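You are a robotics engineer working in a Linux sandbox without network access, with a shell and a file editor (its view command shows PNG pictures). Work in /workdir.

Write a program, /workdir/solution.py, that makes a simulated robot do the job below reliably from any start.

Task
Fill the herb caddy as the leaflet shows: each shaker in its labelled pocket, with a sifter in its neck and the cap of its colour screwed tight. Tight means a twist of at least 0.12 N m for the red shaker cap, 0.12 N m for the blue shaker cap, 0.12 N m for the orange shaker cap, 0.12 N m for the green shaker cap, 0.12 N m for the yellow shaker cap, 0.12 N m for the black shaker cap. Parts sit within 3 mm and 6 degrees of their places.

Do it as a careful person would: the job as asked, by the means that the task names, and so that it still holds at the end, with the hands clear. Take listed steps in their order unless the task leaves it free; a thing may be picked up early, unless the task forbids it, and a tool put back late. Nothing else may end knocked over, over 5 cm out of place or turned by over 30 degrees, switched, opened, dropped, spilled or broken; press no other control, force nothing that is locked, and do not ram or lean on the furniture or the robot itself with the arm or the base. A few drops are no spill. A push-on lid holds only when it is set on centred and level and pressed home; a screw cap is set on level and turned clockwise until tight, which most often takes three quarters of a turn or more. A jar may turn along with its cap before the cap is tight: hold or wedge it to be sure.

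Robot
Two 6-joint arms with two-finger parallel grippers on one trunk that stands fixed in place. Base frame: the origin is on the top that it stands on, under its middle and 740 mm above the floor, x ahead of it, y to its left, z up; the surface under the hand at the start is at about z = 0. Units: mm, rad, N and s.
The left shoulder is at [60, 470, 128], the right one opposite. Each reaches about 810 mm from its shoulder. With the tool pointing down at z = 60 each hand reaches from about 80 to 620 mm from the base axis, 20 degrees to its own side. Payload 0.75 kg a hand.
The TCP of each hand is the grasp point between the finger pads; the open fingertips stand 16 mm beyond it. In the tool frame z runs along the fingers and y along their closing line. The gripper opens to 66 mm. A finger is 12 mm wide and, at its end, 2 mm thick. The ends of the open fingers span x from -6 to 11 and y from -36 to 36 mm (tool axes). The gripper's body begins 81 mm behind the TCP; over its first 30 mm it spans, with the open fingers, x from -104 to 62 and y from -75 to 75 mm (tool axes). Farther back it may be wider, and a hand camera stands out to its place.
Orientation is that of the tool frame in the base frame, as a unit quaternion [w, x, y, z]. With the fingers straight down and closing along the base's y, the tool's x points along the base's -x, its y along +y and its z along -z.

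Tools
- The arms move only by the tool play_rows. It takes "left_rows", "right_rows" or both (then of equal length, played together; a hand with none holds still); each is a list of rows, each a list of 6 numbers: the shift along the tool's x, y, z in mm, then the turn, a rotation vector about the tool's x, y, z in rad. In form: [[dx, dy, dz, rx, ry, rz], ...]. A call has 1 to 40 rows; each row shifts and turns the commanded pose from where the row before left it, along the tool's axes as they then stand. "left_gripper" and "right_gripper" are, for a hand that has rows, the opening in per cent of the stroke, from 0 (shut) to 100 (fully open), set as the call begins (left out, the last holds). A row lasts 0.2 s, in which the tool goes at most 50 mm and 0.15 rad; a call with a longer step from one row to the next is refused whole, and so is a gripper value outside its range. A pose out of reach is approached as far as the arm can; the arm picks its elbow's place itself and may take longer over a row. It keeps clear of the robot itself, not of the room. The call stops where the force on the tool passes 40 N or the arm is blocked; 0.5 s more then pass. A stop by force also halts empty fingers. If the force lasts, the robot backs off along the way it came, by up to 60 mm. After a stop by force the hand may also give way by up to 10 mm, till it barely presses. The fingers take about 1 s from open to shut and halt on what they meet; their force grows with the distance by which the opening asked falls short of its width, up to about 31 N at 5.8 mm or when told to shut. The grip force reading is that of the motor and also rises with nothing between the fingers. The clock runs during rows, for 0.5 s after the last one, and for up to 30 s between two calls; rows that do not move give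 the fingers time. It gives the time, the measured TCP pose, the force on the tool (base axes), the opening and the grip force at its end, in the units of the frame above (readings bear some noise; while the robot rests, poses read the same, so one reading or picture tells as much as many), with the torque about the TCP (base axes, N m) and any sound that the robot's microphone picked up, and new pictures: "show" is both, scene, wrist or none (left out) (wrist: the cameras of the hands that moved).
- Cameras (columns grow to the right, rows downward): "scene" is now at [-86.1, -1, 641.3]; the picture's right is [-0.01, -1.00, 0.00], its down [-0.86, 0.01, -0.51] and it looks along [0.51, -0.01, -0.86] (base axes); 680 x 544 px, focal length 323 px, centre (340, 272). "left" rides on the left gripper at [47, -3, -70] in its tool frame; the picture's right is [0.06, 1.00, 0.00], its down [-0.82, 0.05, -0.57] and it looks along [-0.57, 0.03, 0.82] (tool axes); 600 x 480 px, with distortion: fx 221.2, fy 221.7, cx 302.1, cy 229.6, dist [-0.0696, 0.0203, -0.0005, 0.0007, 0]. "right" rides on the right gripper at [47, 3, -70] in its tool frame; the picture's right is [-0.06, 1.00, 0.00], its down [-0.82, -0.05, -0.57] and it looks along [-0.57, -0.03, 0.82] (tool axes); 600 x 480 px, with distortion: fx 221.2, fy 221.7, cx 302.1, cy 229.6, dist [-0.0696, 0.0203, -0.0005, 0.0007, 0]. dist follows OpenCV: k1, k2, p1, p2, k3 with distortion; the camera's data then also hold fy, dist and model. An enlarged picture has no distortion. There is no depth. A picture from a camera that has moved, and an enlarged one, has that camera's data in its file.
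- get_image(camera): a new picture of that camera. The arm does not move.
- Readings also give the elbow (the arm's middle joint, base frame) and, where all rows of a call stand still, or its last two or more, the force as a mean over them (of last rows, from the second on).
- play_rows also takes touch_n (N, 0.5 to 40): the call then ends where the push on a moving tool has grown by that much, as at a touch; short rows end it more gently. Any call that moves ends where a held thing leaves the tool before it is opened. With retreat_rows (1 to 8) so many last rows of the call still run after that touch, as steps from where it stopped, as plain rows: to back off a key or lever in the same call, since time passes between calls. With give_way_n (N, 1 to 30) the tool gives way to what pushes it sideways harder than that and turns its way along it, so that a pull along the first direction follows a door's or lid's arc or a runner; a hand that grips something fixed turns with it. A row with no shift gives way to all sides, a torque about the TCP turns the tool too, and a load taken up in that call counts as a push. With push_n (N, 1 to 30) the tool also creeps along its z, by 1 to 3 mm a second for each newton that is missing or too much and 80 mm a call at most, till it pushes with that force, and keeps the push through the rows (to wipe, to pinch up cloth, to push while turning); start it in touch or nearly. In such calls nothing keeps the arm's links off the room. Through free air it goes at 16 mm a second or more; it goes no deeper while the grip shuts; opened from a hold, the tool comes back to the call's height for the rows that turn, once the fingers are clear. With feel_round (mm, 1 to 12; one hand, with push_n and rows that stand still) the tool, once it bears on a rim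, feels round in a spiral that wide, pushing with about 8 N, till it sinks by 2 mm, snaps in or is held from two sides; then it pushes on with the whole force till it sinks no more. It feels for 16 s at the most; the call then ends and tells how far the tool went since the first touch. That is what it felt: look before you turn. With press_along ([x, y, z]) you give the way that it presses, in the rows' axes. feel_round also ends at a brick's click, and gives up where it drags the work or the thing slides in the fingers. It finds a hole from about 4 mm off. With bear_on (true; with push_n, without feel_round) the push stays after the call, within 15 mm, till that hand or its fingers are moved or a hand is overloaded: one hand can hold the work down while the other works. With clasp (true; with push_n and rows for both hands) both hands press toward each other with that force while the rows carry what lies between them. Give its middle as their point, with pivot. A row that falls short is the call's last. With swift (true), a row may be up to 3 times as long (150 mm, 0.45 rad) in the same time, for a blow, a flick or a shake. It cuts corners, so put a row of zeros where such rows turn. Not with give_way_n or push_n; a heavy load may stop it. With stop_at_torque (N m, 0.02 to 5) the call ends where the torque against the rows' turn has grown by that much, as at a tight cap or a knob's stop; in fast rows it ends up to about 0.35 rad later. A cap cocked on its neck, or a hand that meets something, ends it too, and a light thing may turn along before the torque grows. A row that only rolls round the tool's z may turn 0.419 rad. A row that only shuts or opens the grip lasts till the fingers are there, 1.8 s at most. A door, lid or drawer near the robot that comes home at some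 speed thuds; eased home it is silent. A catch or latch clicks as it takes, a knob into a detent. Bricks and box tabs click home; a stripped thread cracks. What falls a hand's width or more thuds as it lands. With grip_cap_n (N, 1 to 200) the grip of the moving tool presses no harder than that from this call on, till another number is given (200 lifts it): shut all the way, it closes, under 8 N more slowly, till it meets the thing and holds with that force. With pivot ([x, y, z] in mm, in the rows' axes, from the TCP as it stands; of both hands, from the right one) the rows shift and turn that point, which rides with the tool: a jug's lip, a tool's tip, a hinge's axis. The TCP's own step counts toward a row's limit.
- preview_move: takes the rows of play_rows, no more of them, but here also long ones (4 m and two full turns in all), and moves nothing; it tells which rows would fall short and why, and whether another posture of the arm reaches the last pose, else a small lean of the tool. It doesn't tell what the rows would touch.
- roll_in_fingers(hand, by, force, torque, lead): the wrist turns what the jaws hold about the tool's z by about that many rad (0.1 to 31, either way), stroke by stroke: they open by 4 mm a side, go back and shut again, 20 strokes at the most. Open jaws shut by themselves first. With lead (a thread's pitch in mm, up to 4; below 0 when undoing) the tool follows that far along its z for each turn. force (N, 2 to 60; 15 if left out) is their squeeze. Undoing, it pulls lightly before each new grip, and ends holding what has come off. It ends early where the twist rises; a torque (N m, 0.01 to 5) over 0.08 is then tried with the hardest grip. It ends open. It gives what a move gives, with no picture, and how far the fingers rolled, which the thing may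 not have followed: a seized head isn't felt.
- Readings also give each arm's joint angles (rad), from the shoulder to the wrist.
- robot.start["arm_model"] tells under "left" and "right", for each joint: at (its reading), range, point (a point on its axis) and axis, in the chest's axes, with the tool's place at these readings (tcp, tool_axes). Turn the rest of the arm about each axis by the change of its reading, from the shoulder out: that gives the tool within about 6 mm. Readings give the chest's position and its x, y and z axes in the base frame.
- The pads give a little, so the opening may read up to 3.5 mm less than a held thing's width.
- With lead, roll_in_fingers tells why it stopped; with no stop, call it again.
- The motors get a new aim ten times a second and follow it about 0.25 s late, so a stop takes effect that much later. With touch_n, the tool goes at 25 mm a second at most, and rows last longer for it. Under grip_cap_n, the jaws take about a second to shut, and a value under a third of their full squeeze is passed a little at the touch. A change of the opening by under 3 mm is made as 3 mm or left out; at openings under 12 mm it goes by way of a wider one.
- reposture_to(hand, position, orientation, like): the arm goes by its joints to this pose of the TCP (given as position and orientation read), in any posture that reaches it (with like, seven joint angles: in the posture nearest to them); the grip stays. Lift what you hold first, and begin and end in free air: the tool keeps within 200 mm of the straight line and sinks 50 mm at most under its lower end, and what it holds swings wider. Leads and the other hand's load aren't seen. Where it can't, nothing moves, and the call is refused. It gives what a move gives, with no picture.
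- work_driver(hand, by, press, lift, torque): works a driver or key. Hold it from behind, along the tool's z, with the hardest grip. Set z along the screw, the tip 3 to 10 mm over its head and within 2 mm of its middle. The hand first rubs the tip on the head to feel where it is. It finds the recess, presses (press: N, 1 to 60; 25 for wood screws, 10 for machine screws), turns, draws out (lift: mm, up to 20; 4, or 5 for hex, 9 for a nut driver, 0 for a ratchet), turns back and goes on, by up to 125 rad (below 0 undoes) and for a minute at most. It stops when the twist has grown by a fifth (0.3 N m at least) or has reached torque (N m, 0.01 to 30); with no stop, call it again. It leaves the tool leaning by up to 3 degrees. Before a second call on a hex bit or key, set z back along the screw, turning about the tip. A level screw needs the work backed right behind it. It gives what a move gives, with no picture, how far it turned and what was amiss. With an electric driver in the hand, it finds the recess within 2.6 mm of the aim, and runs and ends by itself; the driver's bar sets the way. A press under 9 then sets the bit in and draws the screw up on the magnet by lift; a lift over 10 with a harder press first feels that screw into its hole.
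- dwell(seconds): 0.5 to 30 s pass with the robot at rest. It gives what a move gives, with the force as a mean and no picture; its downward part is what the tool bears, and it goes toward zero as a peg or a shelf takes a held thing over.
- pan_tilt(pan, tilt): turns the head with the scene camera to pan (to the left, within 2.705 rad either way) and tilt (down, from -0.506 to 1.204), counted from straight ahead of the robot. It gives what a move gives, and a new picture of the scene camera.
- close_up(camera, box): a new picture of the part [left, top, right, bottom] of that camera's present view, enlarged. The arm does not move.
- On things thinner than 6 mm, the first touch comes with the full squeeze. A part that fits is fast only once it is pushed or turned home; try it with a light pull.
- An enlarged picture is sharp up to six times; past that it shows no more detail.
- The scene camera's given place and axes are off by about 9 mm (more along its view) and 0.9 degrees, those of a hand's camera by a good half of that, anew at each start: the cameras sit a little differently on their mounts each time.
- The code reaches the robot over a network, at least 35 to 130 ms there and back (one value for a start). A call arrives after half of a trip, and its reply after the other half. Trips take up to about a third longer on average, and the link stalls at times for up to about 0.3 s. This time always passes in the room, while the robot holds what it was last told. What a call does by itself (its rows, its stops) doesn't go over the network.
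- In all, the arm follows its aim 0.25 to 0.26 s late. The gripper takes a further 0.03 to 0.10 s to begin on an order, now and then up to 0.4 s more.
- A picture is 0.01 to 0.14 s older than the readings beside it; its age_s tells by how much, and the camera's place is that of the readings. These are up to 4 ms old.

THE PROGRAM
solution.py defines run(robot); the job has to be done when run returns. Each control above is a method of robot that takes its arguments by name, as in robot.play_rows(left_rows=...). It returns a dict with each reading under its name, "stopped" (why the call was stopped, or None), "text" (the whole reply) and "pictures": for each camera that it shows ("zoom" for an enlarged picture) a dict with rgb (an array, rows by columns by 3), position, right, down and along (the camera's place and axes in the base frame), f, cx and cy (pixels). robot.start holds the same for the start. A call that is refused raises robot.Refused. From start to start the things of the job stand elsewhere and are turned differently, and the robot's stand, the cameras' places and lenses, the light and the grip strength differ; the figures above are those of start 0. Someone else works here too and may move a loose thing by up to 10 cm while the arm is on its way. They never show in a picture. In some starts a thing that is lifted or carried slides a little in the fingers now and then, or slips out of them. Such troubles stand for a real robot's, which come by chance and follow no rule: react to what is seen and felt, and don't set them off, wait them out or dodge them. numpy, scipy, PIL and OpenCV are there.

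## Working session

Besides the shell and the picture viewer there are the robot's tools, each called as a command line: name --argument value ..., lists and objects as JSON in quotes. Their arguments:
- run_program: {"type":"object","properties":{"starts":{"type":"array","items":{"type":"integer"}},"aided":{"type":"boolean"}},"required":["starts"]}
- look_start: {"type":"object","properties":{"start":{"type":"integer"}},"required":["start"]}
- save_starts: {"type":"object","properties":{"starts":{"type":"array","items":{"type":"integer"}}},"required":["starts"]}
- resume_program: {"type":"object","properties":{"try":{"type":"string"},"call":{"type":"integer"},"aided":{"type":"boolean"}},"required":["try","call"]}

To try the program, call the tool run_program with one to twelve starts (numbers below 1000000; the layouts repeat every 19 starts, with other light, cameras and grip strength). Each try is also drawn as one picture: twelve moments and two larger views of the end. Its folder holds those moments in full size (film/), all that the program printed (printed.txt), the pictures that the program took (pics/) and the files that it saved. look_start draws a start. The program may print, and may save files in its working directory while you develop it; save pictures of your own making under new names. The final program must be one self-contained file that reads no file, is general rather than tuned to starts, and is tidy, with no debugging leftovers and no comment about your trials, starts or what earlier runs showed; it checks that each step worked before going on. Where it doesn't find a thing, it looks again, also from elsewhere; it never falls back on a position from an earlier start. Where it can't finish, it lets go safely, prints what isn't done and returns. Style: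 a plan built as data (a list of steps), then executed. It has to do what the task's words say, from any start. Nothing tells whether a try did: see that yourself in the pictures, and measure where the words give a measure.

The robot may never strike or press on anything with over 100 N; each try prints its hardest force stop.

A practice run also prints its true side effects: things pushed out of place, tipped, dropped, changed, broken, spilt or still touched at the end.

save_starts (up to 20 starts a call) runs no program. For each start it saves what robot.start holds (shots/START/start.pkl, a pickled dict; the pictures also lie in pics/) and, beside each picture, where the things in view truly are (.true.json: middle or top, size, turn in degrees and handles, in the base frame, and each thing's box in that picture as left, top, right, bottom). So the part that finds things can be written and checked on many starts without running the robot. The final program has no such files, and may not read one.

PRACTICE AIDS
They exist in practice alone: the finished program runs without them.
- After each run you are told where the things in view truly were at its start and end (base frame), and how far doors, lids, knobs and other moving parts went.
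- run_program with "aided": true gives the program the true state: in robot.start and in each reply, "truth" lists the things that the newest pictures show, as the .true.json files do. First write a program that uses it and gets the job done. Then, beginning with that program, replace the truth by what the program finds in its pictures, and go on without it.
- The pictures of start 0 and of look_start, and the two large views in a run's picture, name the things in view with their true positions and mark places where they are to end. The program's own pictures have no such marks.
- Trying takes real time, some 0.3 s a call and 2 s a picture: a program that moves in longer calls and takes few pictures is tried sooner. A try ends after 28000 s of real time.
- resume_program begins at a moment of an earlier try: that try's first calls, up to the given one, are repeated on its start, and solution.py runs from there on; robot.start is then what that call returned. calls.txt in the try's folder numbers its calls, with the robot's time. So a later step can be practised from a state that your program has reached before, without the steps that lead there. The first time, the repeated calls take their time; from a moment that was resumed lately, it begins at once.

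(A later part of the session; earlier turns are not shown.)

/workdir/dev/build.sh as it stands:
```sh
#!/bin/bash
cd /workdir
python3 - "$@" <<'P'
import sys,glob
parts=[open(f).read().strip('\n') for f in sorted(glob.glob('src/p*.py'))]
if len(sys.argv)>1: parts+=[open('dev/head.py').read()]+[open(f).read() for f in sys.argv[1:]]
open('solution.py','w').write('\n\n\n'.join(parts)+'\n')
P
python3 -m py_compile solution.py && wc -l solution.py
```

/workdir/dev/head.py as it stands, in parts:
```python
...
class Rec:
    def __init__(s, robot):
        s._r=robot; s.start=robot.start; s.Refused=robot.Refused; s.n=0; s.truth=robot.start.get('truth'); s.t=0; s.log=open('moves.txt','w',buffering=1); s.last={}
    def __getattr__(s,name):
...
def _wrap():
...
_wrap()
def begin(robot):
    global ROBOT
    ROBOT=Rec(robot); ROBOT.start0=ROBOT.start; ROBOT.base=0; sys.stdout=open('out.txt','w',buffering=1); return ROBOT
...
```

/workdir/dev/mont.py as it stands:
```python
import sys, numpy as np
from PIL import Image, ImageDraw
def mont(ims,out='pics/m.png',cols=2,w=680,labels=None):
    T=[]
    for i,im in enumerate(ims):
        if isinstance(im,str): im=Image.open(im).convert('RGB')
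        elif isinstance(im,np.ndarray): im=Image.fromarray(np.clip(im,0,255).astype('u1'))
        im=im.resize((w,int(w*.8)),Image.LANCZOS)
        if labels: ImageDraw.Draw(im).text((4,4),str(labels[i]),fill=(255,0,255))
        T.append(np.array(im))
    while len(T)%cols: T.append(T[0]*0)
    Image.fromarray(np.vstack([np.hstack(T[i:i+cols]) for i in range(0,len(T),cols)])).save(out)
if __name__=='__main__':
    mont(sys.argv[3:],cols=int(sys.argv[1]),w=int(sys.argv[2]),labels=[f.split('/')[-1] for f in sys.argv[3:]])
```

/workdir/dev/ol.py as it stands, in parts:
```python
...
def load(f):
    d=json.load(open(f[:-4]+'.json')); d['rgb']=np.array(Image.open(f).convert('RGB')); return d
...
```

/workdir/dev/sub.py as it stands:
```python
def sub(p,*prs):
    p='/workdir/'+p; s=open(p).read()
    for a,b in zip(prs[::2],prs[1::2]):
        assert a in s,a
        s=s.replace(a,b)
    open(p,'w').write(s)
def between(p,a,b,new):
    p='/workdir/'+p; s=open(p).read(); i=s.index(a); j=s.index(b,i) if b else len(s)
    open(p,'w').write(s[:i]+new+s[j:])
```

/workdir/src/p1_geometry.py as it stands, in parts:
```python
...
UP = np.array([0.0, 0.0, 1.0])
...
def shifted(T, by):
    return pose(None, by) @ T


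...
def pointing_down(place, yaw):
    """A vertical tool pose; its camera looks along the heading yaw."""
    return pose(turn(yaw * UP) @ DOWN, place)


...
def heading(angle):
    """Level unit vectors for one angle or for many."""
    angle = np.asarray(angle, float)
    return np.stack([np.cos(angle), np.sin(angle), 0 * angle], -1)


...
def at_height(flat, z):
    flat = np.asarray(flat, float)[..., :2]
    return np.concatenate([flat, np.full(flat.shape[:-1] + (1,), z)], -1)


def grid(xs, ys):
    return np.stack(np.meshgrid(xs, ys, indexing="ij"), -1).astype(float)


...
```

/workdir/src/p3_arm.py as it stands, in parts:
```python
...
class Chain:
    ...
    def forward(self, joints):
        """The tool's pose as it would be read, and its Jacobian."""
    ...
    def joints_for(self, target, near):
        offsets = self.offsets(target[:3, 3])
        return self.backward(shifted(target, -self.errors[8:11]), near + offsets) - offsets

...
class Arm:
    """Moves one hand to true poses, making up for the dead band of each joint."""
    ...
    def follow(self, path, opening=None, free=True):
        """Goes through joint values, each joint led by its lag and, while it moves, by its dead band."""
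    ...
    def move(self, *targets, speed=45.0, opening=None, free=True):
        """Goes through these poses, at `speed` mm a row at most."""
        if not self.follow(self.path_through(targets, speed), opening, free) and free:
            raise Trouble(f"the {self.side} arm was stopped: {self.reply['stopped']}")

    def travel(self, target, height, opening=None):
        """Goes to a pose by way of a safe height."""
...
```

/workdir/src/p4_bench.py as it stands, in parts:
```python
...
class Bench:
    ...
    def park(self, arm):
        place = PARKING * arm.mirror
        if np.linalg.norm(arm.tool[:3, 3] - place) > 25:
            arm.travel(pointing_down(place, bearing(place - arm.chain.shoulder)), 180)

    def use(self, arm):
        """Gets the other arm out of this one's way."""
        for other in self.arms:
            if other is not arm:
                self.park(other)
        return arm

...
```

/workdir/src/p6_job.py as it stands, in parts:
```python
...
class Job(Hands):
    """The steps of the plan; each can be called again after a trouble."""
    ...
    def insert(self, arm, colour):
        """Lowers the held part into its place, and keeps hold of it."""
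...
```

```bash
cd /workdir && ls runs/021_start3 runs/021_start6 | head -100; cat runs/021_start3/out.txt | head -80; tail -30 runs/021_start3/printed.txt; cat dev/t9.py dev/t10.py dev/t11.py dev/ol.py
```

```text
runs/021_start3:
calls.txt
film
film.png
fit_0046_shaker.pkl
moves.txt
out.txt
pics
printed.txt
solution.py
state_01.pkl
state_02.pkl
state_03.pkl
state_04.pkl
state_05.pkl

runs/021_start6:
calls.txt
film
film.png
fit_0067_shaker.pkl
fit_0088_shaker.pkl
fit_0156_shaker.pkl
fit_0198_shaker.pkl
fit_0241_shaker.pkl
fit_0264_sifter.pkl
fit_0277_sifter.pkl
fit_0298_sifter.pkl
fit_0324_shaker.pkl
fit_0353_shaker.pkl
fit_0398_sifter.pkl
fit_0414_sifter.pkl
fit_0432_sifter.pkl
fit_0445_sifter.pkl
fit_0458_sifter.pkl
fit_0471_sifter.pkl
fit_0484_sifter.pkl
moves.txt
out.txt
pics
printed.txt
solution.py
state_01.pkl
state_02.pkl
state_03.pkl
state_04.pkl
state_05.pkl
state_06.pkl
state_07.pkl
state_08.pkl
state_09.pkl
state_10.pkl
state_11.pkl
state_12.pkl
state_13.pkl
state_14.pkl
STEP 0 find the caddy and its parts call 0 t 0 real 0
  caddy [354.6 -94.7   0. ] y158.1 t0.0 loose 18
STEP 1 calibrate the right arm call 10 t 7.8 real 13
STEP 2 calibrate the left arm call 26 t 41.5 real 38
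STEP 3 stand the orange shaker in its pocket call 43 t 77.3 real 66
      see shaker orange w20 [-2.4 -1.9 -0.5  0.1  0.   1.5] s0.58 n64 #46
      see shaker orange w8 [ 0.1 -0.2  0.5 -0.   0.1 -0.7] s0.82 n91 #48
    pick ('right', 'shaker', 'orange', '[ 447.3 -437.1    3.6] y5.9 t0.2', 41.2) #43-51
    check_caddy [-0.4  0.7  0.1  0. ] #52-53
    check_caddy [-0.  0. -0.  0.] #54-55
      see shaker orange w8 [-0.3  1.5 -1.9  0.1 -0.4 -0.1] s0.80 n66 #56
    check_held [ 3.  -1.2 58.6] y89.7 t0.5 #55-56
    lower (np.True_, '', '[ 0.8  2.  -1.3  0.2  0.2]', 'r419') #56-59
    check_caddy [ 0.  -0.3  0.1  0. ] #62-63
      see shaker orange w3 [-0.4 -0.2 -0.4 -0.  -0.  -0.4] s0.88 n98 #64
    confirm [ 0.3  0.3 -0.4] y-90.2 t0.1 #62-64
STEP 4 stand the red shaker in its pocket call 64 t 109.0 real 97
      see shaker red w20 [-2.7 -0.8  1.8  0.   0.  -0.3] s0.78 n87 #66
      see shaker red w8 [ 0.3  0.2 -0.2  0.1  0.1  0.2] s0.83 n92 #68
    pick ('right', 'shaker', 'red', '[ 453.2 -294.2    2. ] y-6.5 t0.2', 41.2) #64-71
    check_caddy [ 0.  -0.6 -0.3 -0. ] #72-73
    check_caddy [-0.4 -0.1 -0.3  0.1] #74-75
      see shaker red w8 [ 0.8 -1.6 -0.4 -0.  -0.2  0.1] s0.83 n69 #76
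    check_held [ 1.9 -1.2 59.1] y89.9 t0.1 #75-76
    lower (np.True_, '', '[ 0.4  1.8 -0.5  0.2 -0.2]', 'r434') #76-82
    check_caddy [0.5 0.  0.6 0.1] #85-86
      see shaker red w3 [ 0.6  0.8  0.7  0.  -0.1 -0.4] s0.83 n93 #87
    confirm [-0.2 -1.   0.7] y89.8 t0.1 #85-87
STEP 5 stand the green shaker in its pocket call 87 t 138.1 real 129
      see shaker green w20 [ 2.2  0.1  2.7  0.  -0.1  0.4] s0.72 n79 #90
      see shaker green w8 [-0.2 -0.2  0.2  0.   0.  -0.4] s0.91 n100 #92
    pick ('left', 'shaker', 'green', '[454.5 219.8   2.7] y3.4 t0.2', 41.2) #87-95
      see shaker green w8 [-0.7 -0.2 -1.7 -0.2  0.   0.8] s0.86 n63 #98
    check_held [ 3.  -0.7 59.2] y-90.5 t0.3 #97-98
    set_down [170.5  -5.6   0. ] y0.0 t0.0 #95-103
      see shaker green w20 [ 0.9  0.9 -0.5  0.1 -0.  -0.6] s0.68 n77 #106
      see shaker green w8 [-0.2 -0.5  1.6  0.2  0.1  0.5] s0.86 n95 #108
    pick ('right', 'shaker', 'green', '[170.5  -5.6   0. ] y0.0 t0.0', 41.2) #103-111
    !! 112 stopped in row 6 (right hand): the held thing left the tool; the commanded pose is now the measured one []
stand the green shaker in its pocket: the right arm was stopped: stopped in row 6 (right hand): the held thing left the tool; the commanded pose is now the measured one
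    search  #129-150
stand the green shaker in its pocket: no shaker is to be found
    search  #165-186
stand the green shaker in its pocket: no shaker is to be found
    search  #201-222
stand the green shaker in its pocket: no shaker is to be found
    search  #237-258
stand the green shaker in its pocket: no shaker is to be found
FAILED stand the green shaker in its pocket
from ol import *
def one(f):
    d=pickle.load(open(f,'rb')); v=View.__new__(View); v.__dict__.update(d['view']); v.image=v.image.astype("f4"); v.clear=v.clear.astype('f4'); d['view']=v; return d
if __name__=='__main__':
  ims=[]
  for f in sorted(glob.glob('/workdir/runs/013_start3/fit_*sifter.pkl')):
    d=one(f)
    if not d['fit']: continue
    v=d['view']; T=d['fit'][0]
    dist=np.linalg.norm(carried(T,(0,0,14))-v.camera[:3,3])
    g=fit_outline(v,'sifter',None,T,(8,8,30,.05,.05,.2),(1,.8,.8))
    print(f[-20:],T[:3,3],'free',g.pose[:3,3],'dist',dist,'cam z',v.camera[2,3])
    im=overlay(v,[('sifter',None,T)],crop=1.2)
    ims.append(im)
  mont(ims[:6],cols=3,w=500)
from t9 import *
ims=[]
for f in sys.argv[1:]:
    d=one(f); v=d['view']; T=d['fit'][0] if d['fit'] else d['guess']
    ims.append(overlay(v,[(d['kind'],d['colour'],T)],crop=1.15))
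mont(ims,cols=3,w=530,labels=[f[-16:] for f in sys.argv[1:]])
from t9 import *
ims=[]
for f in sys.argv[1:]:
    d=one(f); v=d['view']
    g=find_near(v,d['kind'],d['colour'],d['guess'],d['within'],d['doubt'])
    print(f[-26:],d['colour'],'old',d['fit'] and way_between(d['guess'],d['fit'][0])[:3],'new',g and (way_between(d['guess'],g.pose)[:3],g.pose[2,3].round(1),round(g.seen,2),g.count))
    ims.append(overlay(v,[(d['kind'],d['colour'],g.pose if g else d['guess'])],crop=1.15))
mont(ims,cols=4,w=400,labels=[f[-16:] for f in sys.argv[1:]])
import sys,glob,json,pickle,time; sys.path.insert(0,'/workdir/dev')
from PIL import Image
from mont import mont
import os
for f in sorted(glob.glob('/workdir/src/p*.py')): exec(compile(open(f).read(),f,'exec'))
np.set_printoptions(precision=2, suppress=True, linewidth=170)
def load(f):
    d=json.load(open(f[:-4]+'.json')); d['rgb']=np.array(Image.open(f).convert('RGB')); return d
def overlay(view,items,zoom=1,crop=None,reach=1.0):
    im=np.clip(view.image*(0.6+0.4*view.clear[...,None]),0,255).astype('u1')
    o=np.zeros(2)
    if crop is not None:
        pts=np.vstack([view.pixels(carried(T,body_of(k))) for k,c,T in items]); m=(pts.min(0)+pts.max(0))/2; h=max(np.ptp(pts[:,0])/2,np.ptp(pts[:,1])/1.6)*crop
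        o=m-[h,h*.8]; zoom=340/h
        im=cv2.warpAffine(im,np.array([[zoom,0,-o[0]*zoom],[0,zoom,-o[1]*zoom]]),(680,544),flags=cv2.INTER_CUBIC)
    for k,c,T in items:
        for e in KINDS[k].outline(carried(inverse(T),view.camera[:3,3]),c):
            if not len(e.points): continue
            tg,n,found,vis,sc=trace(view,T,e,reach); here=view.pixels(carried(T,e.points))
            for a,b,f,v in zip(here,tg,found,vis):
                good=f and np.linalg.norm(a-b)<max(.9,.45*sc[0])
                cv2.circle(im,tuple(np.round((a-o)*zoom).astype(int).tolist()),2 if crop else 1,(0,255,255) if good else (255,0,255) if v else (90,90,255),-1)
    return im
def views(f):
    L=pickle.load(open(f,'rb'))
    for d in L:
        v=View.__new__(View); v.__dict__.update(d['view']); v.image=v.image.astype('f4'); v.clear=v.clear.astype('f4'); d['view']=v
    return L
```

View /workdir/start0/pics/000_scene.png

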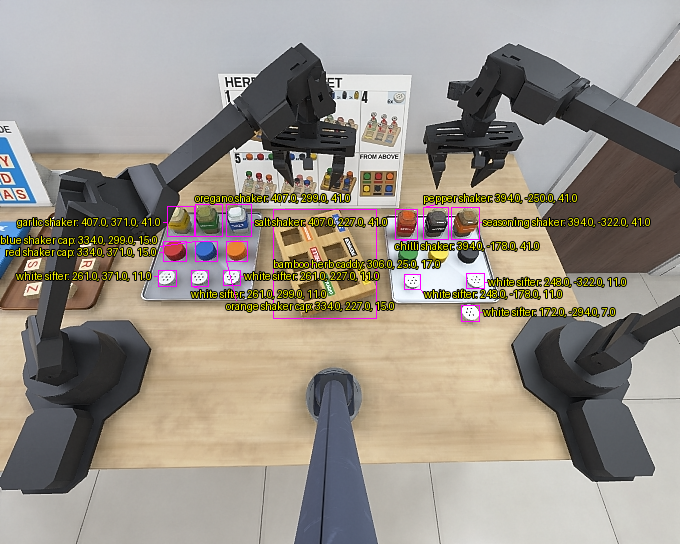

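```bash
cd /workdir && python3 dev/t10.py runs/021_start6/fit_0264_sifter.pkl runs/021_start6/fit_0277_sifter.pkl runs/021_start6/fit_0298_sifter.pkl runs/021_start6/fit_0398_sifter.pkl runs/021_start6/fit_0414_sifter.pkl runs/021_start6/fit_0353_shaker.pkl; sed -n 95,200p runs/021_start6/out.txt | cut -c1-150
```

```text
    confirm [ 0.6 -0.7 -0.2] y90.0 t0.2 #249-251
STEP 9 put a sifter in the orange shaker call 251 t 395.1 real 366
      see sifter None w20 [-0.7  0.2  1.2  0.4 -0.4  0.4] s1.00 n70 #253
      see sifter None w8 [ 0.7 -0.6  1.7 -0.5 -0.7 -0.8] s1.00 n70 #255
    pick ('right', 'sifter', None, '[ 310.  -223.8    2.2] y32.6 t0.0', 33.8) #251-260
    check_caddy [ 0.5  0.1 -0.  -0. ] #261-262
      see shaker orange w2 [ 0.9  0.1  0.3 -0.1 -0.1  0. ] s0.74 n72 #263
      see sifter None w8 NONE #264
put a sifter in the orange shaker: the sifter is not seen in the fingers
    check_caddy [-0.2  0.  -0.6  0.1] #274-275
      see shaker orange w2 [-0.1  0.1  0.4 -0.1 -0.1 -0. ] s0.74 n70 #276
      see sifter None w8 [-3.1  0.7  0.1 -0.1 -0.4  0.2] s0.80 n56 #277
    check_held [ 0.7 -1.5 23.5] y75.5 t0.7 #276-277
      see sifter None w8 [ 0.3 -0.   0.5 -0.2  0.1  0.6] s0.97 n68 #282
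    check_held [ 1.  -1.4 23. ] y74.9 t0.6 #281-282
    lower (np.True_, '', '[ 1.6  0.6  2.1  0.  -0.3]', 'r407') #277-282
    check_caddy [ 0.2 -0.1  0.3 -0.1] #285-286
      see sifter orange w3 [0.4 0.1 1.  0.  1.2 0.1] s1.00 n70 #287
    confirm [-1.2 -0.3 69. ] y-58.3 t1.2 #285-287
STEP 10 put a sifter in the red shaker call 287 t 440.4 real 418
      see sifter None w20 [-0.3  0.6  0.8  0.6 -0.6  0.2] s1.00 n70 #289
      see sifter None w8 [ 0.3 -1.1  1.6 -2.9 -0.1  0. ] s1.00 n70 #291
    pick ('right', 'sifter', None, '[ 313.6 -296.     2. ] y32.5 t0.0', 33.8) #287-294
    check_caddy [-0.2 -0.   0.1  0. ] #295-296
      see shaker red w2 [ 0.2  0.4  0.2 -0.3  0.   0.5] s0.76 n71 #297
      see sifter None w8 [-0.5 -3.1  0.5 -0.1 -0.2  0.6] s0.97 n68 #298
    check_held [-0.  -1.3 22.6] y74.4 t0.2 #297-298
      see sifter None w8 [ 0.   0.3  0.6  0.3 -0.5  0.1] s1.00 n70 #309
    check_held [ 0.3 -1.2 21.9] y74.3 t0.8 #308-309
    lower (np.True_, '', '[1.5 1.4 1.2 1.2 0.4]', 'r445') #298-309
    check_caddy [ 0.3  0.2  0.3 -0. ] #312-313
      see sifter red w3 [ 0.8 -0.1 -0.2 -1.   0.6 -0. ] s1.00 n70 #314
    confirm [-1.1 -0.3 67.8] y32.3 t1.1 #312-314
STEP 11 put a sifter in the green shaker call 314 t 477.6 real 462
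      see sifter None w20 [-0.4  0.2  1.4 -0.3 -0.4 -0.3] s1.00 n70 #316
      see sifter None w8 [-0.   0.1  0.9 -0.4 -0.3 -0. ] s1.00 n70 #318
    pick ('right', 'sifter', None, '[ 296.2 -355.     2.2] y40.7 t0.0', 34.0) #314-321
    check_caddy [ 0.1  0.1 -0.4  0. ] #322-323
      see shaker green w2 [ 0.3  0.1 -0.4 -0.   0.1  0.5] s0.59 n33 #324
      see sifter None w8 [-0.8 -0.7 -0.1  0.4 -0.   0.1] s1.00 n70 #325
    check_held [ 3.8 -1.1 22.9] y-44.9 t0.6 #324-325
      see sifter None w8 [-0.5  0.4  1.4 -0.4 -0.2  0.2] s1.00 n70 #336
    check_held [ 4.4 -1.2 21.5] y-45.1 t0.3 #335-336
    lower (np.True_, '', '[ 0.5  0.7  1.6 -0.  -0.3]', 'r492') #325-336
    check_caddy [-0.1  0.1  0.1 -0. ] #339-340
      see sifter green w3 [-0.3  0.5  0.6  0.8  2.8 -0.5] s0.99 n69 #341
    confirm [-0.  -0.5 68.6] y-178.8 t2.9 #339-341
STEP 12 put a sifter in the blue shaker call 341 t 508.4 real 495
      see sifter None w20 [-0.7 -0.6  0.4 -0.4 -0.3 -0.4] s1.00 n70 #344
      see sifter None w8 [-0.1 -0.5 -0.6 -0.7  0.6  0.6] s1.00 n70 #346
    pick ('left', 'sifter', None, '[296.7 182.    2.2] y33.9 t0.0', 33.8) #341-350
    check_caddy [-0.6 -0.5  0.5 -0.1] #351-352
      see shaker blue w2 [ 0.5  0.5 -0.1 -0.1  0.1 -0.5] s0.51 n48 #353
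      see sifter None w8 [ 0.5 -0.   0.5 -0.  -2.1  0.2] s0.83 n58 #354
    check_held [ 3.   0.  22.4] y-90.8 t1.7 #353-354
      see sifter None w8 [ 0.1 -0.1  0.3 -0.4  0.4  0.3] s1.00 n70 #365
    check_held [ 3.1  0.1 22.1] y-91.1 t1.5 #364-365
    lower (np.True_, '', '[ 0.3 -0.2 -0.8 -0.8 -0.1]', 'r537') #354-365
    check_caddy [ 0.2 -0.2 -0.3 -0. ] #368-369
      see sifter blue w3 [-0.1  0.1  0.2  0.3  0.6 -1.1] s1.00 n70 #370
    confirm [-0.4 -0.6 68.2] y91.8 t0.7 #368-370
STEP 13 put a sifter in the black shaker call 370 t 542.4 real 532
      see sifter None w20 [-1.2  0.1  0.7  0.  -0.5 -0.5] s1.00 n70 #372
      see sifter None w8 [ 0.3  0.4 -0.4  2.3 -0.8  1.1] s1.00 n70 #374
    pick ('left', 'sifter', None, '[291.8 253.9   2.1] y34.0 t0.0', 33.8) #370-377
      see sifter None w8 [-0.3  0.1  1.5  0.4  1.9  0.2] s0.74 n52 #380
    check_held [ 3.5 -0.3 22.3] y-91.4 t1.8 #379-380
    set_down [154.2  73.6   0. ] y16.4 t0.0 #377-385
      see sifter None w20 [ 0.6  1.2 -0.7  0.1 -0.5 -1.3] s1.00 n70 #388
      see sifter None w8 [ 0.3 -0.9  1.4 -2.1  0.1  0.7] s1.00 n70 #390
    pick ('right', 'sifter', None, '[154.2  73.6   0. ] y16.4 t0.0', 34.0) #385-394
    check_caddy [-0.1  0.5 -0.1  0.1] #395-396
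      see shaker black w2 [ 0.3  0.8  0.3 -0.  -0.  -1.3] s0.77 n72 #397
      see sifter None w8 [ 2.1  2.1 -0.6  0.6 -0.5 -1. ] s0.99 n69 #398
    check_held [-0.4 -1.5 24.3] y105.2 t0.9 #397-398
      see sifter None w8 [ 0.2  0.1  0.1 -1.2 -0.5  1.1] s0.99 n69 #409
    check_held [-0.5 -1.6 24.2] y104.0 t1.4 #408-409
    lower (np.True_, 'FELT', '[ 3.4  5.8  0.6  1.8 -0.8]', 'r515') #398-409
    check_caddy [ 0.2 -0.  -0.1 -0. ] #412-413
      see sifter black w3 NONE #414
put a sifter in the black shaker: the sifter is not where it was
    check_caddy [-0.1 -0.1 -0.1 -0. ] #428-429
      see sifter black w3 [-0.3  0.2 -0.5 -0.5 -0.6  1.2] s1.00 n70 #430
    confirm [-0.  -0.9 67.5] y154.3 t0.8 #428-430
STEP 14 put a sifter in the yellow shaker call 430 t 634.2 real 661
      see sifter None w20 NONE #432
put a sifter in the yellow shaker: the sifter is not where it was
      see sifter None w20 NONE #445
put a sifter in the yellow shaker: the sifter is not where it was
      see sifter None w20 NONE #458
put a sifter in the yellow shaker: the sifter is not where it was
      see sifter None w20 NONE #471
put a sifter in the yellow shaker: the sifter is not where it was
      see sifter None w20 NONE #484
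put a sifter in the yellow shaker: the sifter is not where it was
FAILED put a sifter in the yellow shaker
```

View /workdir/pics/m.png

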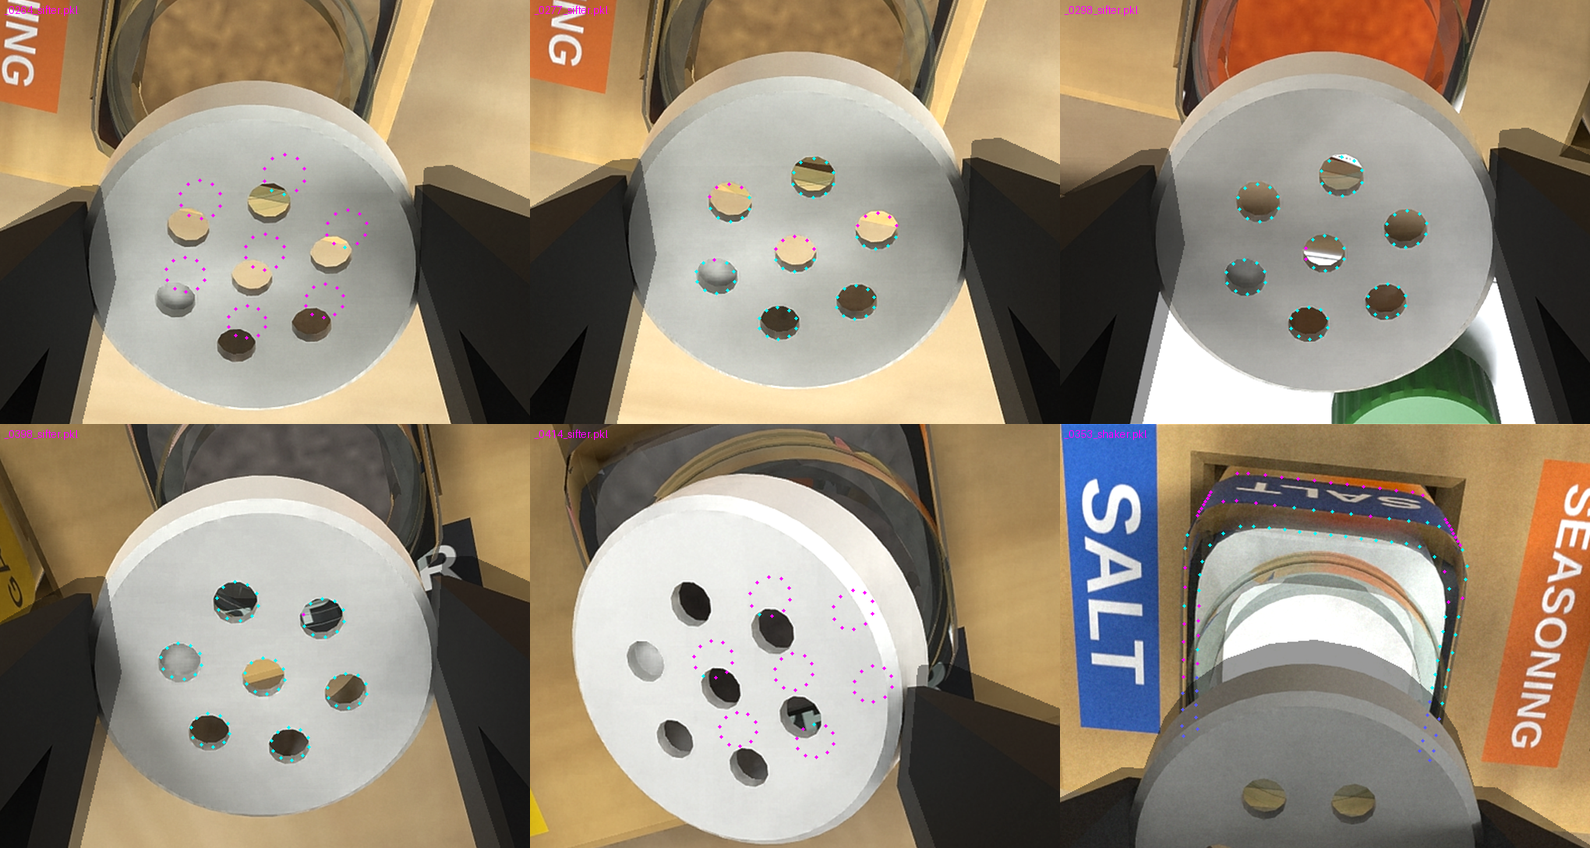

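```bash
cd /workdir && grep -n "lower" runs/021_start6/out.txt | cut -c1-150; awk '$1>=298 && $1<=312 || $1>=398 && $1<=412' runs/021_start6/moves.txt | cut -c1-200; cat dev/a8.py; cat dev/a7.py
```

```text
17:    lower (np.True_, '', '[-1.   2.5 -0.3  0.4  0. ]', 'r406') #67-71
30:    lower (np.True_, 'FELT', '[ 0.8 -0.2  0.   0.2  0.6]', 'r444') #88-98
49:    lower (np.True_, 'FELT', '[ 0.6  0.9 -0.3  0.4 -0.8]', 'r491') #136-146
62:    lower (np.True_, 'FELT', '[ 0.1  0.2  0.2 -0.4  0.3]', 'r537') #168-178
74:    lower (np.True_, '', '[ 0.7  1.2  0.6  0.4 -0.4]', 'r514') #198-207
92:    lower (np.True_, '', '[-0.   0.4 -1.6 -0.1 -0.2]', 'r555') #241-246
110:    lower (np.True_, '', '[ 1.6  0.6  2.1  0.  -0.3]', 'r407') #277-282
124:    lower (np.True_, '', '[1.5 1.4 1.2 1.2 0.4]', 'r445') #298-309
138:    lower (np.True_, '', '[ 0.5  0.7  1.6 -0.  -0.3]', 'r492') #325-336
152:    lower (np.True_, '', '[ 0.3 -0.2 -0.8 -0.8 -0.1]', 'r537') #354-365
172:    lower (np.True_, 'FELT', '[ 3.4  5.8  0.6  1.8 -0.8]', 'r515') #398-409
299 464.7 play right 4 {} [331.9, -110.4, 111.3] q7 2.265 F [1.1, 1.3, 2.8] Mz 0.01 op 33.8 33.0  
300 465.7 play right 2 {} [330.9, -110.0, 112.2] q7 2.255 F [3.0, 5.1, -1.2] Mz -0.02 op 33.8 32.9  
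301 466.7 play right 2 {} [332.3, -111.0, 112.3] q7 2.257 F [1.9, 2.4, 0.8] Mz -0.01 op 33.8 33.0  
302 467.6 play right 2 {} [331.7, -109.8, 112.2] q7 2.257 F [2.1, 5.0, 1.5] Mz -0.03 op 33.8 33.2  
303 468.6 play right 2 {} [331.4, -111.5, 112.0] q7 2.255 F [-1.4, -0.8, -1.0] Mz 0.0 op 33.8 32.8  
304 469.6 play right 2 {} [333.3, -111.3, 112.0] q7 2.257 F [1.1, 2.1, 0.3] Mz 0.04 op 33.8 33.1  
305 470.6 play right 2 {} [332.8, -111.8, 112.2] q7 2.257 F [2.6, 4.0, -2.6] Mz 0.02 op 33.8 32.8  
306 471.6 play right 2 {} [331.1, -110.6, 112.0] q7 2.257 F [-1.0, -2.0, -1.9] Mz -0.01 op 33.8 33.1  
307 473.1 play right 5 {} [330.2, -109.8, 103.9] q7 2.26 F [0.2, 1.6, 11.8] Mz 0.06 op 33.8 33.3  
308 474.3 play right 3 {} [330.3, -109.7, 103.8] q7 2.267 F [-1.0, 1.8, 14.8] Mz -0.01 op 33.8 32.7  
310 475.4 play right 2 {} [330.2, -109.5, 103.9] q7 2.269 F [-0.7, -1.0, 1.0] Mz -0.03 op 33.8 33.0  
311 476.4 play right 1 {'right_gripper': 70.9090909090909} [330.7, -109.8, 104.0] q7 2.269 F [-0.7, 0.0, 0.2] Mz 0.0 op 46.8 0.1  
312 477.6 play right 3 {} [330.0, -112.3, 133.1] q7 2.269 F [1.8, 2.9, -3.9] Mz -0.01 op 46.8 0.1  
399 587.9 play right 5 {} [330.5, -28.1, 113.0] q7 -0.257 F [-1.6, -1.5, 1.2] Mz 0.01 op 34.0 32.5  
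400 588.8 play right 2 {} [330.1, -28.1, 113.1] q7 -0.264 F [0.9, 1.9, -3.6] Mz 0.01 op 34.0 33.5  
401 589.8 play right 2 {} [331.9, -28.1, 114.4] q7 -0.257 F [1.7, 1.5, -4.1] Mz 0.05 op 34.0 33.0  
402 590.8 play right 2 {} [331.2, -26.5, 116.3] q7 -0.257 F [-4.3, -5.7, -2.7] Mz -0.02 op 34.0 32.6  
403 591.8 play right 2 {} [331.7, -26.6, 115.4] q7 -0.257 F [-5.7, -10.3, -2.8] Mz -0.01 op 34.0 32.7  
404 592.7 play right 2 {} [331.9, -26.5, 118.4] q7 -0.257 F [-2.6, -5.2, -2.9] Mz -0.02 op 34.0 33.1  
405 593.7 play right 2 {} [332.2, -25.9, 117.9] q7 -0.257 F [-5.6, -8.8, -1.2] Mz 0.01 op 34.0 33.0  
406 594.7 play right 2 {} [332.9, -25.6, 116.7] q7 -0.257 F [-6.3, -9.8, -1.8] Mz 0.01 op 34.0 32.8  
407 596.5 play right 6 {} [332.7, -24.8, 109.7] q7 -0.257 F [6.4, 10.9, 2.5] Mz -0.01 op 34.0 32.8  
408 613.9 play right 3 {'push_n': 10, 'feel_round': 4} [334.7, -21.1, 105.6] q7 -0.274 F [-8.3, -8.6, 11.7] Mz 0.02 op 34.0 32.8  
410 615.0 play right 2 {} [334.6, -20.4, 105.6] q7 -0.274 F [-3.1, 1.8, 15.8] Mz -0.01 op 34.0 33.1  
411 616.0 play right 1 {'right_gripper': 71.21212121212122} [339.7, -22.8, 101.5] q7 -0.276 F [-3.5, -4.3, 5.2] Mz -0.01 op 47.0 0.5  
412 617.2 play right 3 {} [347.1, -27.1, 123.6] q7 -0.278 F [-3.5, -6.4, -2.9] Mz -0.02 op 47.0 0.0  
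import sys; sys.path.insert(0,'dev')
from v0 import *
from mont import mont
def load(f):
    d=json.load(open(f[:-4]+'.json')); d['rgb']=np.array(Image.open(f).convert('RGB')); return d
v=View(load('runs/002_start2/pics/006_zoom.png'))
Rw=rv([0,0,np.radians(95)]); tw=np.array([330,-21,0.])
R,t,info=fit_caddy(v,v.R.T@Rw,v.R.T@(tw-v.p)); Rc=Rw@R.T; pc=tw-Rc@t; print(info['n'],info['rms'],pc-v.p,np.degrees(lg(Rc@v.R.T)))
def rect(f,o,a,b,ra,rb,S=8):
    v=View(load(f)); v.R=Rc; v.p=pc
    A,B=np.meshgrid(np.arange(ra[0],ra[1],1/S),np.arange(rb[1],rb[0],-1/S))
    im=v.sample(v.project(np.array(o)+A[...,None]*a+B[...,None]*b)).astype('u1').copy()
    for x in range(ra[0],ra[1],5):
        cv2.line(im,((x-ra[0])*S,0),((x-ra[0])*S,8),(255,0,255),1)
        if x%10==0: cv2.putText(im,str(x),((x-ra[0])*S,20),0,.4,(255,0,255))
    for y in range(rb[0],rb[1],5):
        cv2.line(im,(0,(rb[1]-y)*S),(8,(rb[1]-y)*S),(255,0,255),1); cv2.putText(im,str(y),(10,(rb[1]-y)*S+4),0,.4,(255,0,255))
    return im
ims=[]
for f,c,yaw in (('010',[400,-230,4],-96),('009',[403,189,4],-78)):
    n=rv([0,0,np.radians(yaw+90)])@[-1,0,0]; a=np.cross([0,0,1],n)
    ims.append(rect(f'runs/002_start2/pics/{f}_zoom.png',c+21*n,a,np.array([0,0,1]),(-35,35),(-10,80)))
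ims.append(rect('runs/002_start2/pics/010_zoom.png',[400,-230,78],np.array([0,-1,0]),np.array([1,0,0]),(-35,35),(-50,40)))
top=np.hstack(ims)
ims=[rect('runs/002_start2/pics/007_zoom.png',[252,252,18],np.array([0,-1,0]),np.array([1,0,0]),(-35,35),(-30,30)),rect('runs/002_start2/pics/010_zoom.png',[327,-229,26.5],np.array([0,-1,0]),np.array([1,0,0]),(-35,35),(-30,30)),rect('runs/002_start2/pics/009_zoom.png',[394,333,78],np.array([0,-1,0]),np.array([1,0,0]),(-35,35),(-30,30))]
Image.fromarray(np.vstack([top,np.hstack(ims)])).save('pics/m.png')
import sys,glob; sys.path.insert(0,'dev')
from v0 import *
rows={}
W=[]
for d in sorted(glob.glob('shots/*'),key=lambda s:int(s[6:])):
    st=pickle.load(open(d+'/start.pkl','rb'))
    th=json.load(open(d+'/pics/000_scene.true.json'))['things']; T={t['name'].split()[0]:t for t in th}
    for cam in ('scene','left','right'):
        v=View(st['pictures'][cam]); hsv=cv2.cvtColor(v.img/255,cv2.COLOR_RGB2HSV)
        m=(hsv[...,0]>20)&(hsv[...,0]<70)&(hsv[...,1]>.12)&(hsv[...,1]<.55)&(hsv[...,2]>.35)
        wood=np.median(v.img[m],0); W.append((cam,*wood,*chroma(wood)[:2],m.mean()))
        if cam!='scene': continue
        ref=np.array([200,175,135.]); img=v.img*ref/wood
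        for k,sh in (('red','garlic'),('blue','oregano'),('orange','salt'),('green','chilli'),('yellow','pepper'),('black','seasoning')):
            X=np.array([T[sh]['centre'][0]-73,T[sh]['centre'][1],26]) if k not in T else np.array([*T[k]['centre'][:2],26])
            u,w=v.project(X).round().astype(int); c=np.median(img[w-2:w+3,u-2:u+3].reshape(-1,3),0)
            rows.setdefault(k,[]).append(np.r_[cv2.cvtColor((c/255).astype('f4')[None,None],cv2.COLOR_RGB2HSV)[0,0],c])
for k,r in rows.items():
    r=np.array(r); r[:,0]=(r[:,0]+60)%360-60; print(k,'hsv/rgb pct 10,50,90',*np.percentile(r,[10,50,90],axis=0).round(2).T)
for cam in ('scene','left','right'):
    a=np.array([w[1:] for w in W if w[0]==cam]); print(cam,*np.percentile(a,[0,10,50,90,100],axis=0).round(2).T)
```

```bash
cd /workdir && python3 - <<'E'
import sys; sys.path.insert(0,'dev')
from sub import *
sub('dev/head.py',"""_wrap()
def begin""","""_wrap()
def _wrap2():
    inner=Arm.rows
    def rows(self,rows,opening=None,**o):
        before=self.joints.copy(); r=inner(self,rows,opening,**o); s=self.side
        pickle.dump(dict(n=ROBOT.n,side=s,aim=self.aim.copy(),before=before,joints=self.joints.copy(),lag=self.lag.copy(),lost=self.lost,held=self.held and self.held.kind,rows=len(rows),o=o,stopped=r['stopped'],
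            F=r[s+'_wrist_force'],M=r[s+'_moment'],J=self.chain.forward(self.joints)[1],T=self.chain.forward(self.joints)[0],keys={k:v for k,v in r.items() if 'mean' in k}),ROBOT.jl); ROBOT.jl.flush()
        return r
    Arm.rows=rows
_wrap2()
def begin""","s.last={}","s.jl=open('joints.pkl','wb')")
E
cat > dev/e9.py <<'E'
def run(robot):
    robot=begin(robot); job=Job(robot); rng=np.random.default_rng(1)
    a=job.arms[0]; job.park(job.arms[1])
    for r,az,roll in ((330,0.5,0),(430,0.9,1.5),(515,1.0,-0.3),(550,0.8,2)):
        p=at_height(a.chain.shoulder+r*heading(az),125)
        T=pointing_down(p,az+roll)
        a.travel(shifted(T,20*UP),150)
        a.move(T,speed=10)
        for k in range(22):
            step=rng.choice([-1,0,1],6)*rng.uniform(0.002,0.012,6)
            step=step+0.3*(a.chain.joints_for(T,a.joints)-a.joints)*(step!=0)
            a.follow([a.joints+step])
        print(a.reply['text'])
E
dev/build.sh dev/e9.py
```

```text
1644 solution.py
```

run_program --starts '[6,3,9,12]' --aided true

```text
start 6: the program ran to its end; ended at 117 s after 101 calls; force stops 0; side effects: none; picture: runs/022_start6/film.png
truly, at the start (base frame, mm): bamboo herb caddy middle [352.0, -29.0, 17.0], turned 178.0 degrees; garlic shaker middle [431.0, 326.0, 41.0], turned -92.0 degrees; white sifter middle [285.0, 317.0, 11.0], turned -87.0 degrees; oregano shaker middle [435.0, 254.0, 41.0], turned -83.0 degrees; white sifter middle [289.0, 245.0, 11.0], turned -87.0 degrees; salt shaker middle [439.0, 182.0, 41.0], turned -79.0 degrees; white sifter middle [294.0, 173.0, 11.0], turned -87.0 degrees; chilli shaker middle [449.0, -226.0, 41.0], turned -93.0 degrees; white sifter middle [303.0, -232.0, 11.0], turned -88.0 degrees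; pepper shaker middle [452.0, -298.0, 41.0], turned -84.0 degrees; white sifter middle [306.0, -303.0, 11.0], turned -88.0 degrees; seasoning shaker middle [454.0, -370.0, 41.0], turned -80.0 degrees; white sifter middle [288.0, -362.0, 11.0], turned 40.0 degrees; red shaker cap middle [358.0, 321.0, 15.0], turned -87.0 degrees; blue shaker cap middle [362.0, 249.0, 15.0], turned -87.0 degrees; orange shaker cap middle [367.0, 178.0, 15.0], turned -87.0 degrees
truly, at the end (base frame, mm): bamboo herb caddy middle [352.0, -29.0, 17.0], turned 178.0 degrees; garlic shaker middle [431.0, 326.0, 41.0], turned -92.0 degrees; white sifter middle [285.0, 317.0, 11.0], turned -87.0 degrees; oregano shaker middle [435.0, 254.0, 41.0], turned -83.0 degrees; white sifter middle [289.0, 245.0, 11.0], turned -87.0 degrees; salt shaker middle [439.0, 182.0, 41.0], turned -79.0 degrees; white sifter middle [294.0, 173.0, 11.0], turned -87.0 degrees; chilli shaker middle [449.0, -226.0, 41.0], turned -93.0 degrees; white sifter middle [303.0, -232.0, 11.0], turned -88.0 degrees; pepper shaker middle [452.0, -298.0, 41.0], turned -84.0 degrees; white sifter middle [306.0, -303.0, 11.0], turned -88.0 degrees; seasoning shaker middle [454.0, -370.0, 41.0], turned -80.0 degrees; white sifter middle [288.0, -362.0, 11.0], turned 40.0 degrees; red shaker cap middle [358.0, 321.0, 15.0], turned -87.0 degrees; blue shaker cap middle [362.0, 249.0, 15.0], turned -87.0 degrees; orange shaker cap middle [367.0, 178.0, 15.0], turned -87.0 degrees

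start 3: the program ran to its end; ended at 114 s after 101 calls; force stops 0; side effects: none; picture: runs/022_start3/film.png
truly, at the start (base frame, mm): bamboo herb caddy middle [358.0, -83.0, 17.0], turned 158.0 degrees; garlic shaker middle [456.0, 301.0, 41.0], turned -95.0 degrees; white sifter middle [310.0, 302.0, 11.0], turned -90.0 degrees; oregano shaker middle [456.0, 229.0, 41.0], turned -86.0 degrees; white sifter middle [310.0, 230.0, 11.0], turned -90.0 degrees; salt shaker middle [455.0, 157.0, 41.0], turned -82.0 degrees; white sifter middle [309.0, 158.0, 11.0], turned -90.0 degrees; chilli shaker middle [456.0, -284.0, 41.0], turned -97.0 degrees; white sifter middle [310.0, -280.0, 11.0], turned -92.0 degrees; pepper shaker middle [454.0, -356.0, 41.0], turned -88.0 degrees; white sifter middle [308.0, -352.0, 11.0], turned -92.0 degrees; seasoning shaker middle [452.0, -428.0, 41.0], turned -84.0 degrees; white sifter middle [210.0, -376.0, 7.0], turned -145.0 degrees; red shaker cap middle [383.0, 302.0, 15.0], turned -90.0 degrees; blue shaker cap middle [383.0, 230.0, 15.0], turned -90.0 degrees; orange shaker cap middle [382.0, 158.0, 15.0], turned -90.0 degrees
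truly, at the end (base frame, mm): bamboo herb caddy middle [358.0, -83.0, 17.0], turned 158.0 degrees; garlic shaker middle [456.0, 301.0, 41.0], turned -95.0 degrees; white sifter middle [310.0, 302.0, 11.0], turned -90.0 degrees; oregano shaker middle [456.0, 229.0, 41.0], turned -86.0 degrees; white sifter middle [310.0, 230.0, 11.0], turned -90.0 degrees; salt shaker middle [455.0, 157.0, 41.0], turned -82.0 degrees; white sifter middle [309.0, 158.0, 11.0], turned -90.0 degrees; chilli shaker middle [456.0, -284.0, 41.0], turned -97.0 degrees; white sifter middle [310.0, -280.0, 11.0], turned -92.0 degrees; pepper shaker middle [454.0, -356.0, 41.0], turned -88.0 degrees; white sifter middle [308.0, -352.0, 11.0], turned -92.0 degrees; seasoning shaker middle [452.0, -428.0, 41.0], turned -84.0 degrees; white sifter middle [210.0, -376.0, 7.0], turned -145.0 degrees; red shaker cap middle [383.0, 302.0, 15.0], turned -90.0 degrees; blue shaker cap middle [383.0, 230.0, 15.0], turned -90.0 degrees; orange shaker cap middle [382.0, 158.0, 15.0], turned -90.0 degrees

start 9: the program ran to its end; ended at 117 s after 101 calls; force stops 0; side effects: none; picture: runs/022_start9/film.png
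truly, at the start (base frame, mm): bamboo herb caddy middle [323.0, -7.0, 17.0], turned 180.0 degrees; garlic shaker middle [405.0, 384.0, 41.0], turned -95.0 degrees; white sifter middle [259.0, 385.0, 11.0], turned -90.0 degrees; oregano shaker middle [405.0, 312.0, 41.0], turned -86.0 degrees; white sifter middle [259.0, 313.0, 11.0], turned -90.0 degrees; salt shaker middle [405.0, 240.0, 41.0], turned -82.0 degrees; white sifter middle [259.0, 241.0, 11.0], turned -90.0 degrees; chilli shaker middle [394.0, -178.0, 41.0], turned -95.0 degrees; white sifter middle [248.0, -178.0, 11.0], turned -90.0 degrees; pepper shaker middle [394.0, -250.0, 41.0], turned -86.0 degrees; white sifter middle [255.0, -313.0, 11.0], turned -167.0 degrees; seasoning shaker middle [394.0, -322.0, 41.0], turned -82.0 degrees; white sifter middle [97.0, -298.0, 7.0], turned 28.0 degrees; red shaker cap middle [332.0, 385.0, 15.0], turned -90.0 degrees; blue shaker cap middle [332.0, 313.0, 15.0], turned -90.0 degrees; orange shaker cap middle [332.0, 241.0, 15.0], turned -90.0 degrees
truly, at the end (base frame, mm): bamboo herb caddy middle [323.0, -7.0, 17.0], turned 180.0 degrees; garlic shaker middle [405.0, 384.0, 41.0], turned -95.0 degrees; white sifter middle [259.0, 385.0, 11.0], turned -90.0 degrees; oregano shaker middle [405.0, 312.0, 41.0], turned -86.0 degrees; white sifter middle [259.0, 313.0, 11.0], turned -90.0 degrees; salt shaker middle [405.0, 240.0, 41.0], turned -82.0 degrees; white sifter middle [259.0, 241.0, 11.0], turned -90.0 degrees; chilli shaker middle [394.0, -178.0, 41.0], turned -95.0 degrees; white sifter middle [248.0, -178.0, 11.0], turned -90.0 degrees; pepper shaker middle [394.0, -250.0, 41.0], turned -86.0 degrees; white sifter middle [255.0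, -313.0, 11.0], turned -167.0 degrees; seasoning shaker middle [394.0, -322.0, 41.0], turned -82.0 degrees; white sifter middle [97.0, -298.0, 7.0], turned 28.0 degrees; red shaker cap middle [332.0, 385.0, 15.0], turned -90.0 degrees; blue shaker cap middle [332.0, 313.0, 15.0], turned -90.0 degrees; orange shaker cap middle [332.0, 241.0, 15.0], turned -90.0 degrees

start 12: the program ran to its end; ended at 118 s after 101 calls; force stops 0; side effects: none; picture: runs/022_start12/film.png
truly, at the start (base frame, mm): bamboo herb caddy middle [335.0, -14.0, 17.0], turned 28.0 degrees; garlic shaker middle [444.0, 342.0, 41.0], turned -95.0 degrees; white sifter middle [298.0, 342.0, 11.0], turned -90.0 degrees; oregano shaker middle [444.0, 270.0, 41.0], turned -86.0 degrees; white sifter middle [298.0, 270.0, 11.0], turned -90.0 degrees; salt shaker middle [444.0, 198.0, 41.0], turned -82.0 degrees; white sifter middle [298.0, 198.0, 11.0], turned -90.0 degrees; chilli shaker middle [449.0, -229.0, 41.0], turned -96.0 degrees; white sifter middle [303.0, -226.0, 11.0], turned -91.0 degrees; pepper shaker middle [447.0, -301.0, 41.0], turned -87.0 degrees; white sifter middle [273.0, -276.0, 11.0], turned 179.0 degrees; seasoning shaker middle [446.0, -373.0, 41.0], turned -83.0 degrees; white sifter middle [164.0, -288.0, 7.0], turned 176.0 degrees; red shaker cap middle [371.0, 342.0, 15.0], turned -90.0 degrees; blue shaker cap middle [371.0, 270.0, 15.0], turned -90.0 degrees; orange shaker cap middle [371.0, 198.0, 15.0], turned -90.0 degrees
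truly, at the end (base frame, mm): bamboo herb caddy middle [335.0, -14.0, 17.0], turned 28.0 degrees; garlic shaker middle [444.0, 342.0, 41.0], turned -95.0 degrees; white sifter middle [298.0, 342.0, 11.0], turned -90.0 degrees; oregano shaker middle [444.0, 270.0, 41.0], turned -86.0 degrees; white sifter middle [298.0, 270.0, 11.0], turned -90.0 degrees; salt shaker middle [444.0, 198.0, 41.0], turned -82.0 degrees; white sifter middle [298.0, 198.0, 11.0], turned -90.0 degrees; chilli shaker middle [449.0, -229.0, 41.0], turned -96.0 degrees; white sifter middle [303.0, -226.0, 11.0], turned -91.0 degrees; pepper shaker middle [447.0, -301.0, 41.0], turned -87.0 degrees; white sifter middle [273.0, -276.0, 11.0], turned 179.0 degrees; seasoning shaker middle [446.0, -373.0, 41.0], turned -83.0 degrees; white sifter middle [164.0, -288.0, 7.0], turned 176.0 degrees; red shaker cap middle [371.0, 342.0, 15.0], turned -90.0 degrees; blue shaker cap middle [371.0, 270.0, 15.0], turned -90.0 degrees; orange shaker cap middle [371.0, 198.0, 15.0], turned -90.0 degrees
```

```bash
cd /workdir && tail -12 runs/022_start6/out.txt | cut -c1-900; cat > dev/j1.py <<'E'
import sys,pickle,numpy as np
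import matplotlib; matplotlib.use('Agg'); import matplotlib.pyplot as plt
np.set_printoptions(precision=2,suppress=True,linewidth=170)
def loadj(d):
    L=[]; f=open(d+'/joints.pkl','rb')
    while True:
        try: L.append(pickle.load(f))
        except EOFError: return L
if __name__=='__main__':
  fig,ax=plt.subplots(len(sys.argv)-1,6,figsize=(20,3.3*(len(sys.argv)-1)),squeeze=False)
  for k,d in enumerate(sys.argv[1:]):
    L=[l for l in loadj(d) if l['side']=='right']
    tau=np.array([l['J'].T@np.r_[np.array(l['F'])/1000,l['M']] for l in L])
    e=np.array([l['aim']-l['joints'] for l in L])*1000; mv=np.array([l['joints']-l['before'] for l in L])*1000
    r=np.array([np.hypot(*(l['T'][:2,3]-[60,-470])) for l in L])
    for j in range(6):
        for m,sel in (('^',mv[:,j]>.8),('v',mv[:,j]<-.8),('.',abs(mv[:,j])<=.8)):
            ax[k,j].scatter(tau[sel,j],e[sel,j],c=r[sel],marker=m,vmin=300,vmax=560,s=18)
        ax[k,j].grid()
  plt.tight_layout(); plt.savefig('pics/m.png',dpi=80)
E
python3 dev/j1.py runs/022_start*
```

```text
right_position: [447.2, -73.0, 129.7]
right_orientation: [-0.013, 0.984, -0.176, 0.005]
right_wrist_force: [2.0, 0.9, 3.2]
right_moment: [-0.12, 0.04, 0.02]
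right_opening: 66.0
right_grasp_force: 0.0
right_joint angles: [0.796, 0.761, 0.0, 0.724, 0.005, 1.628, -1.993]
right_elbow: [235.0, -291.1, 304.0]
right joints allow a turn about the tool's z of: [5.061, -1.047]
chest position: [0.1, -0.0, 127.9]
chest axes: [[1.0, 0.0, 0.0], [0.0, 1.0, 0.0], [0.0, 0.0, 1.0]]
head pan, tilt: [-0.016, 1.019]Traceback (most recent call last):
  File "/workdir/dev/j1.py", line 2, in <module>
    import matplotlib; matplotlib.use('Agg'); import matplotlib.pyplot as plt
    ^^^^^^^^^^^^^^^^^
ModuleNotFoundError: No module named 'matplotlib'
```

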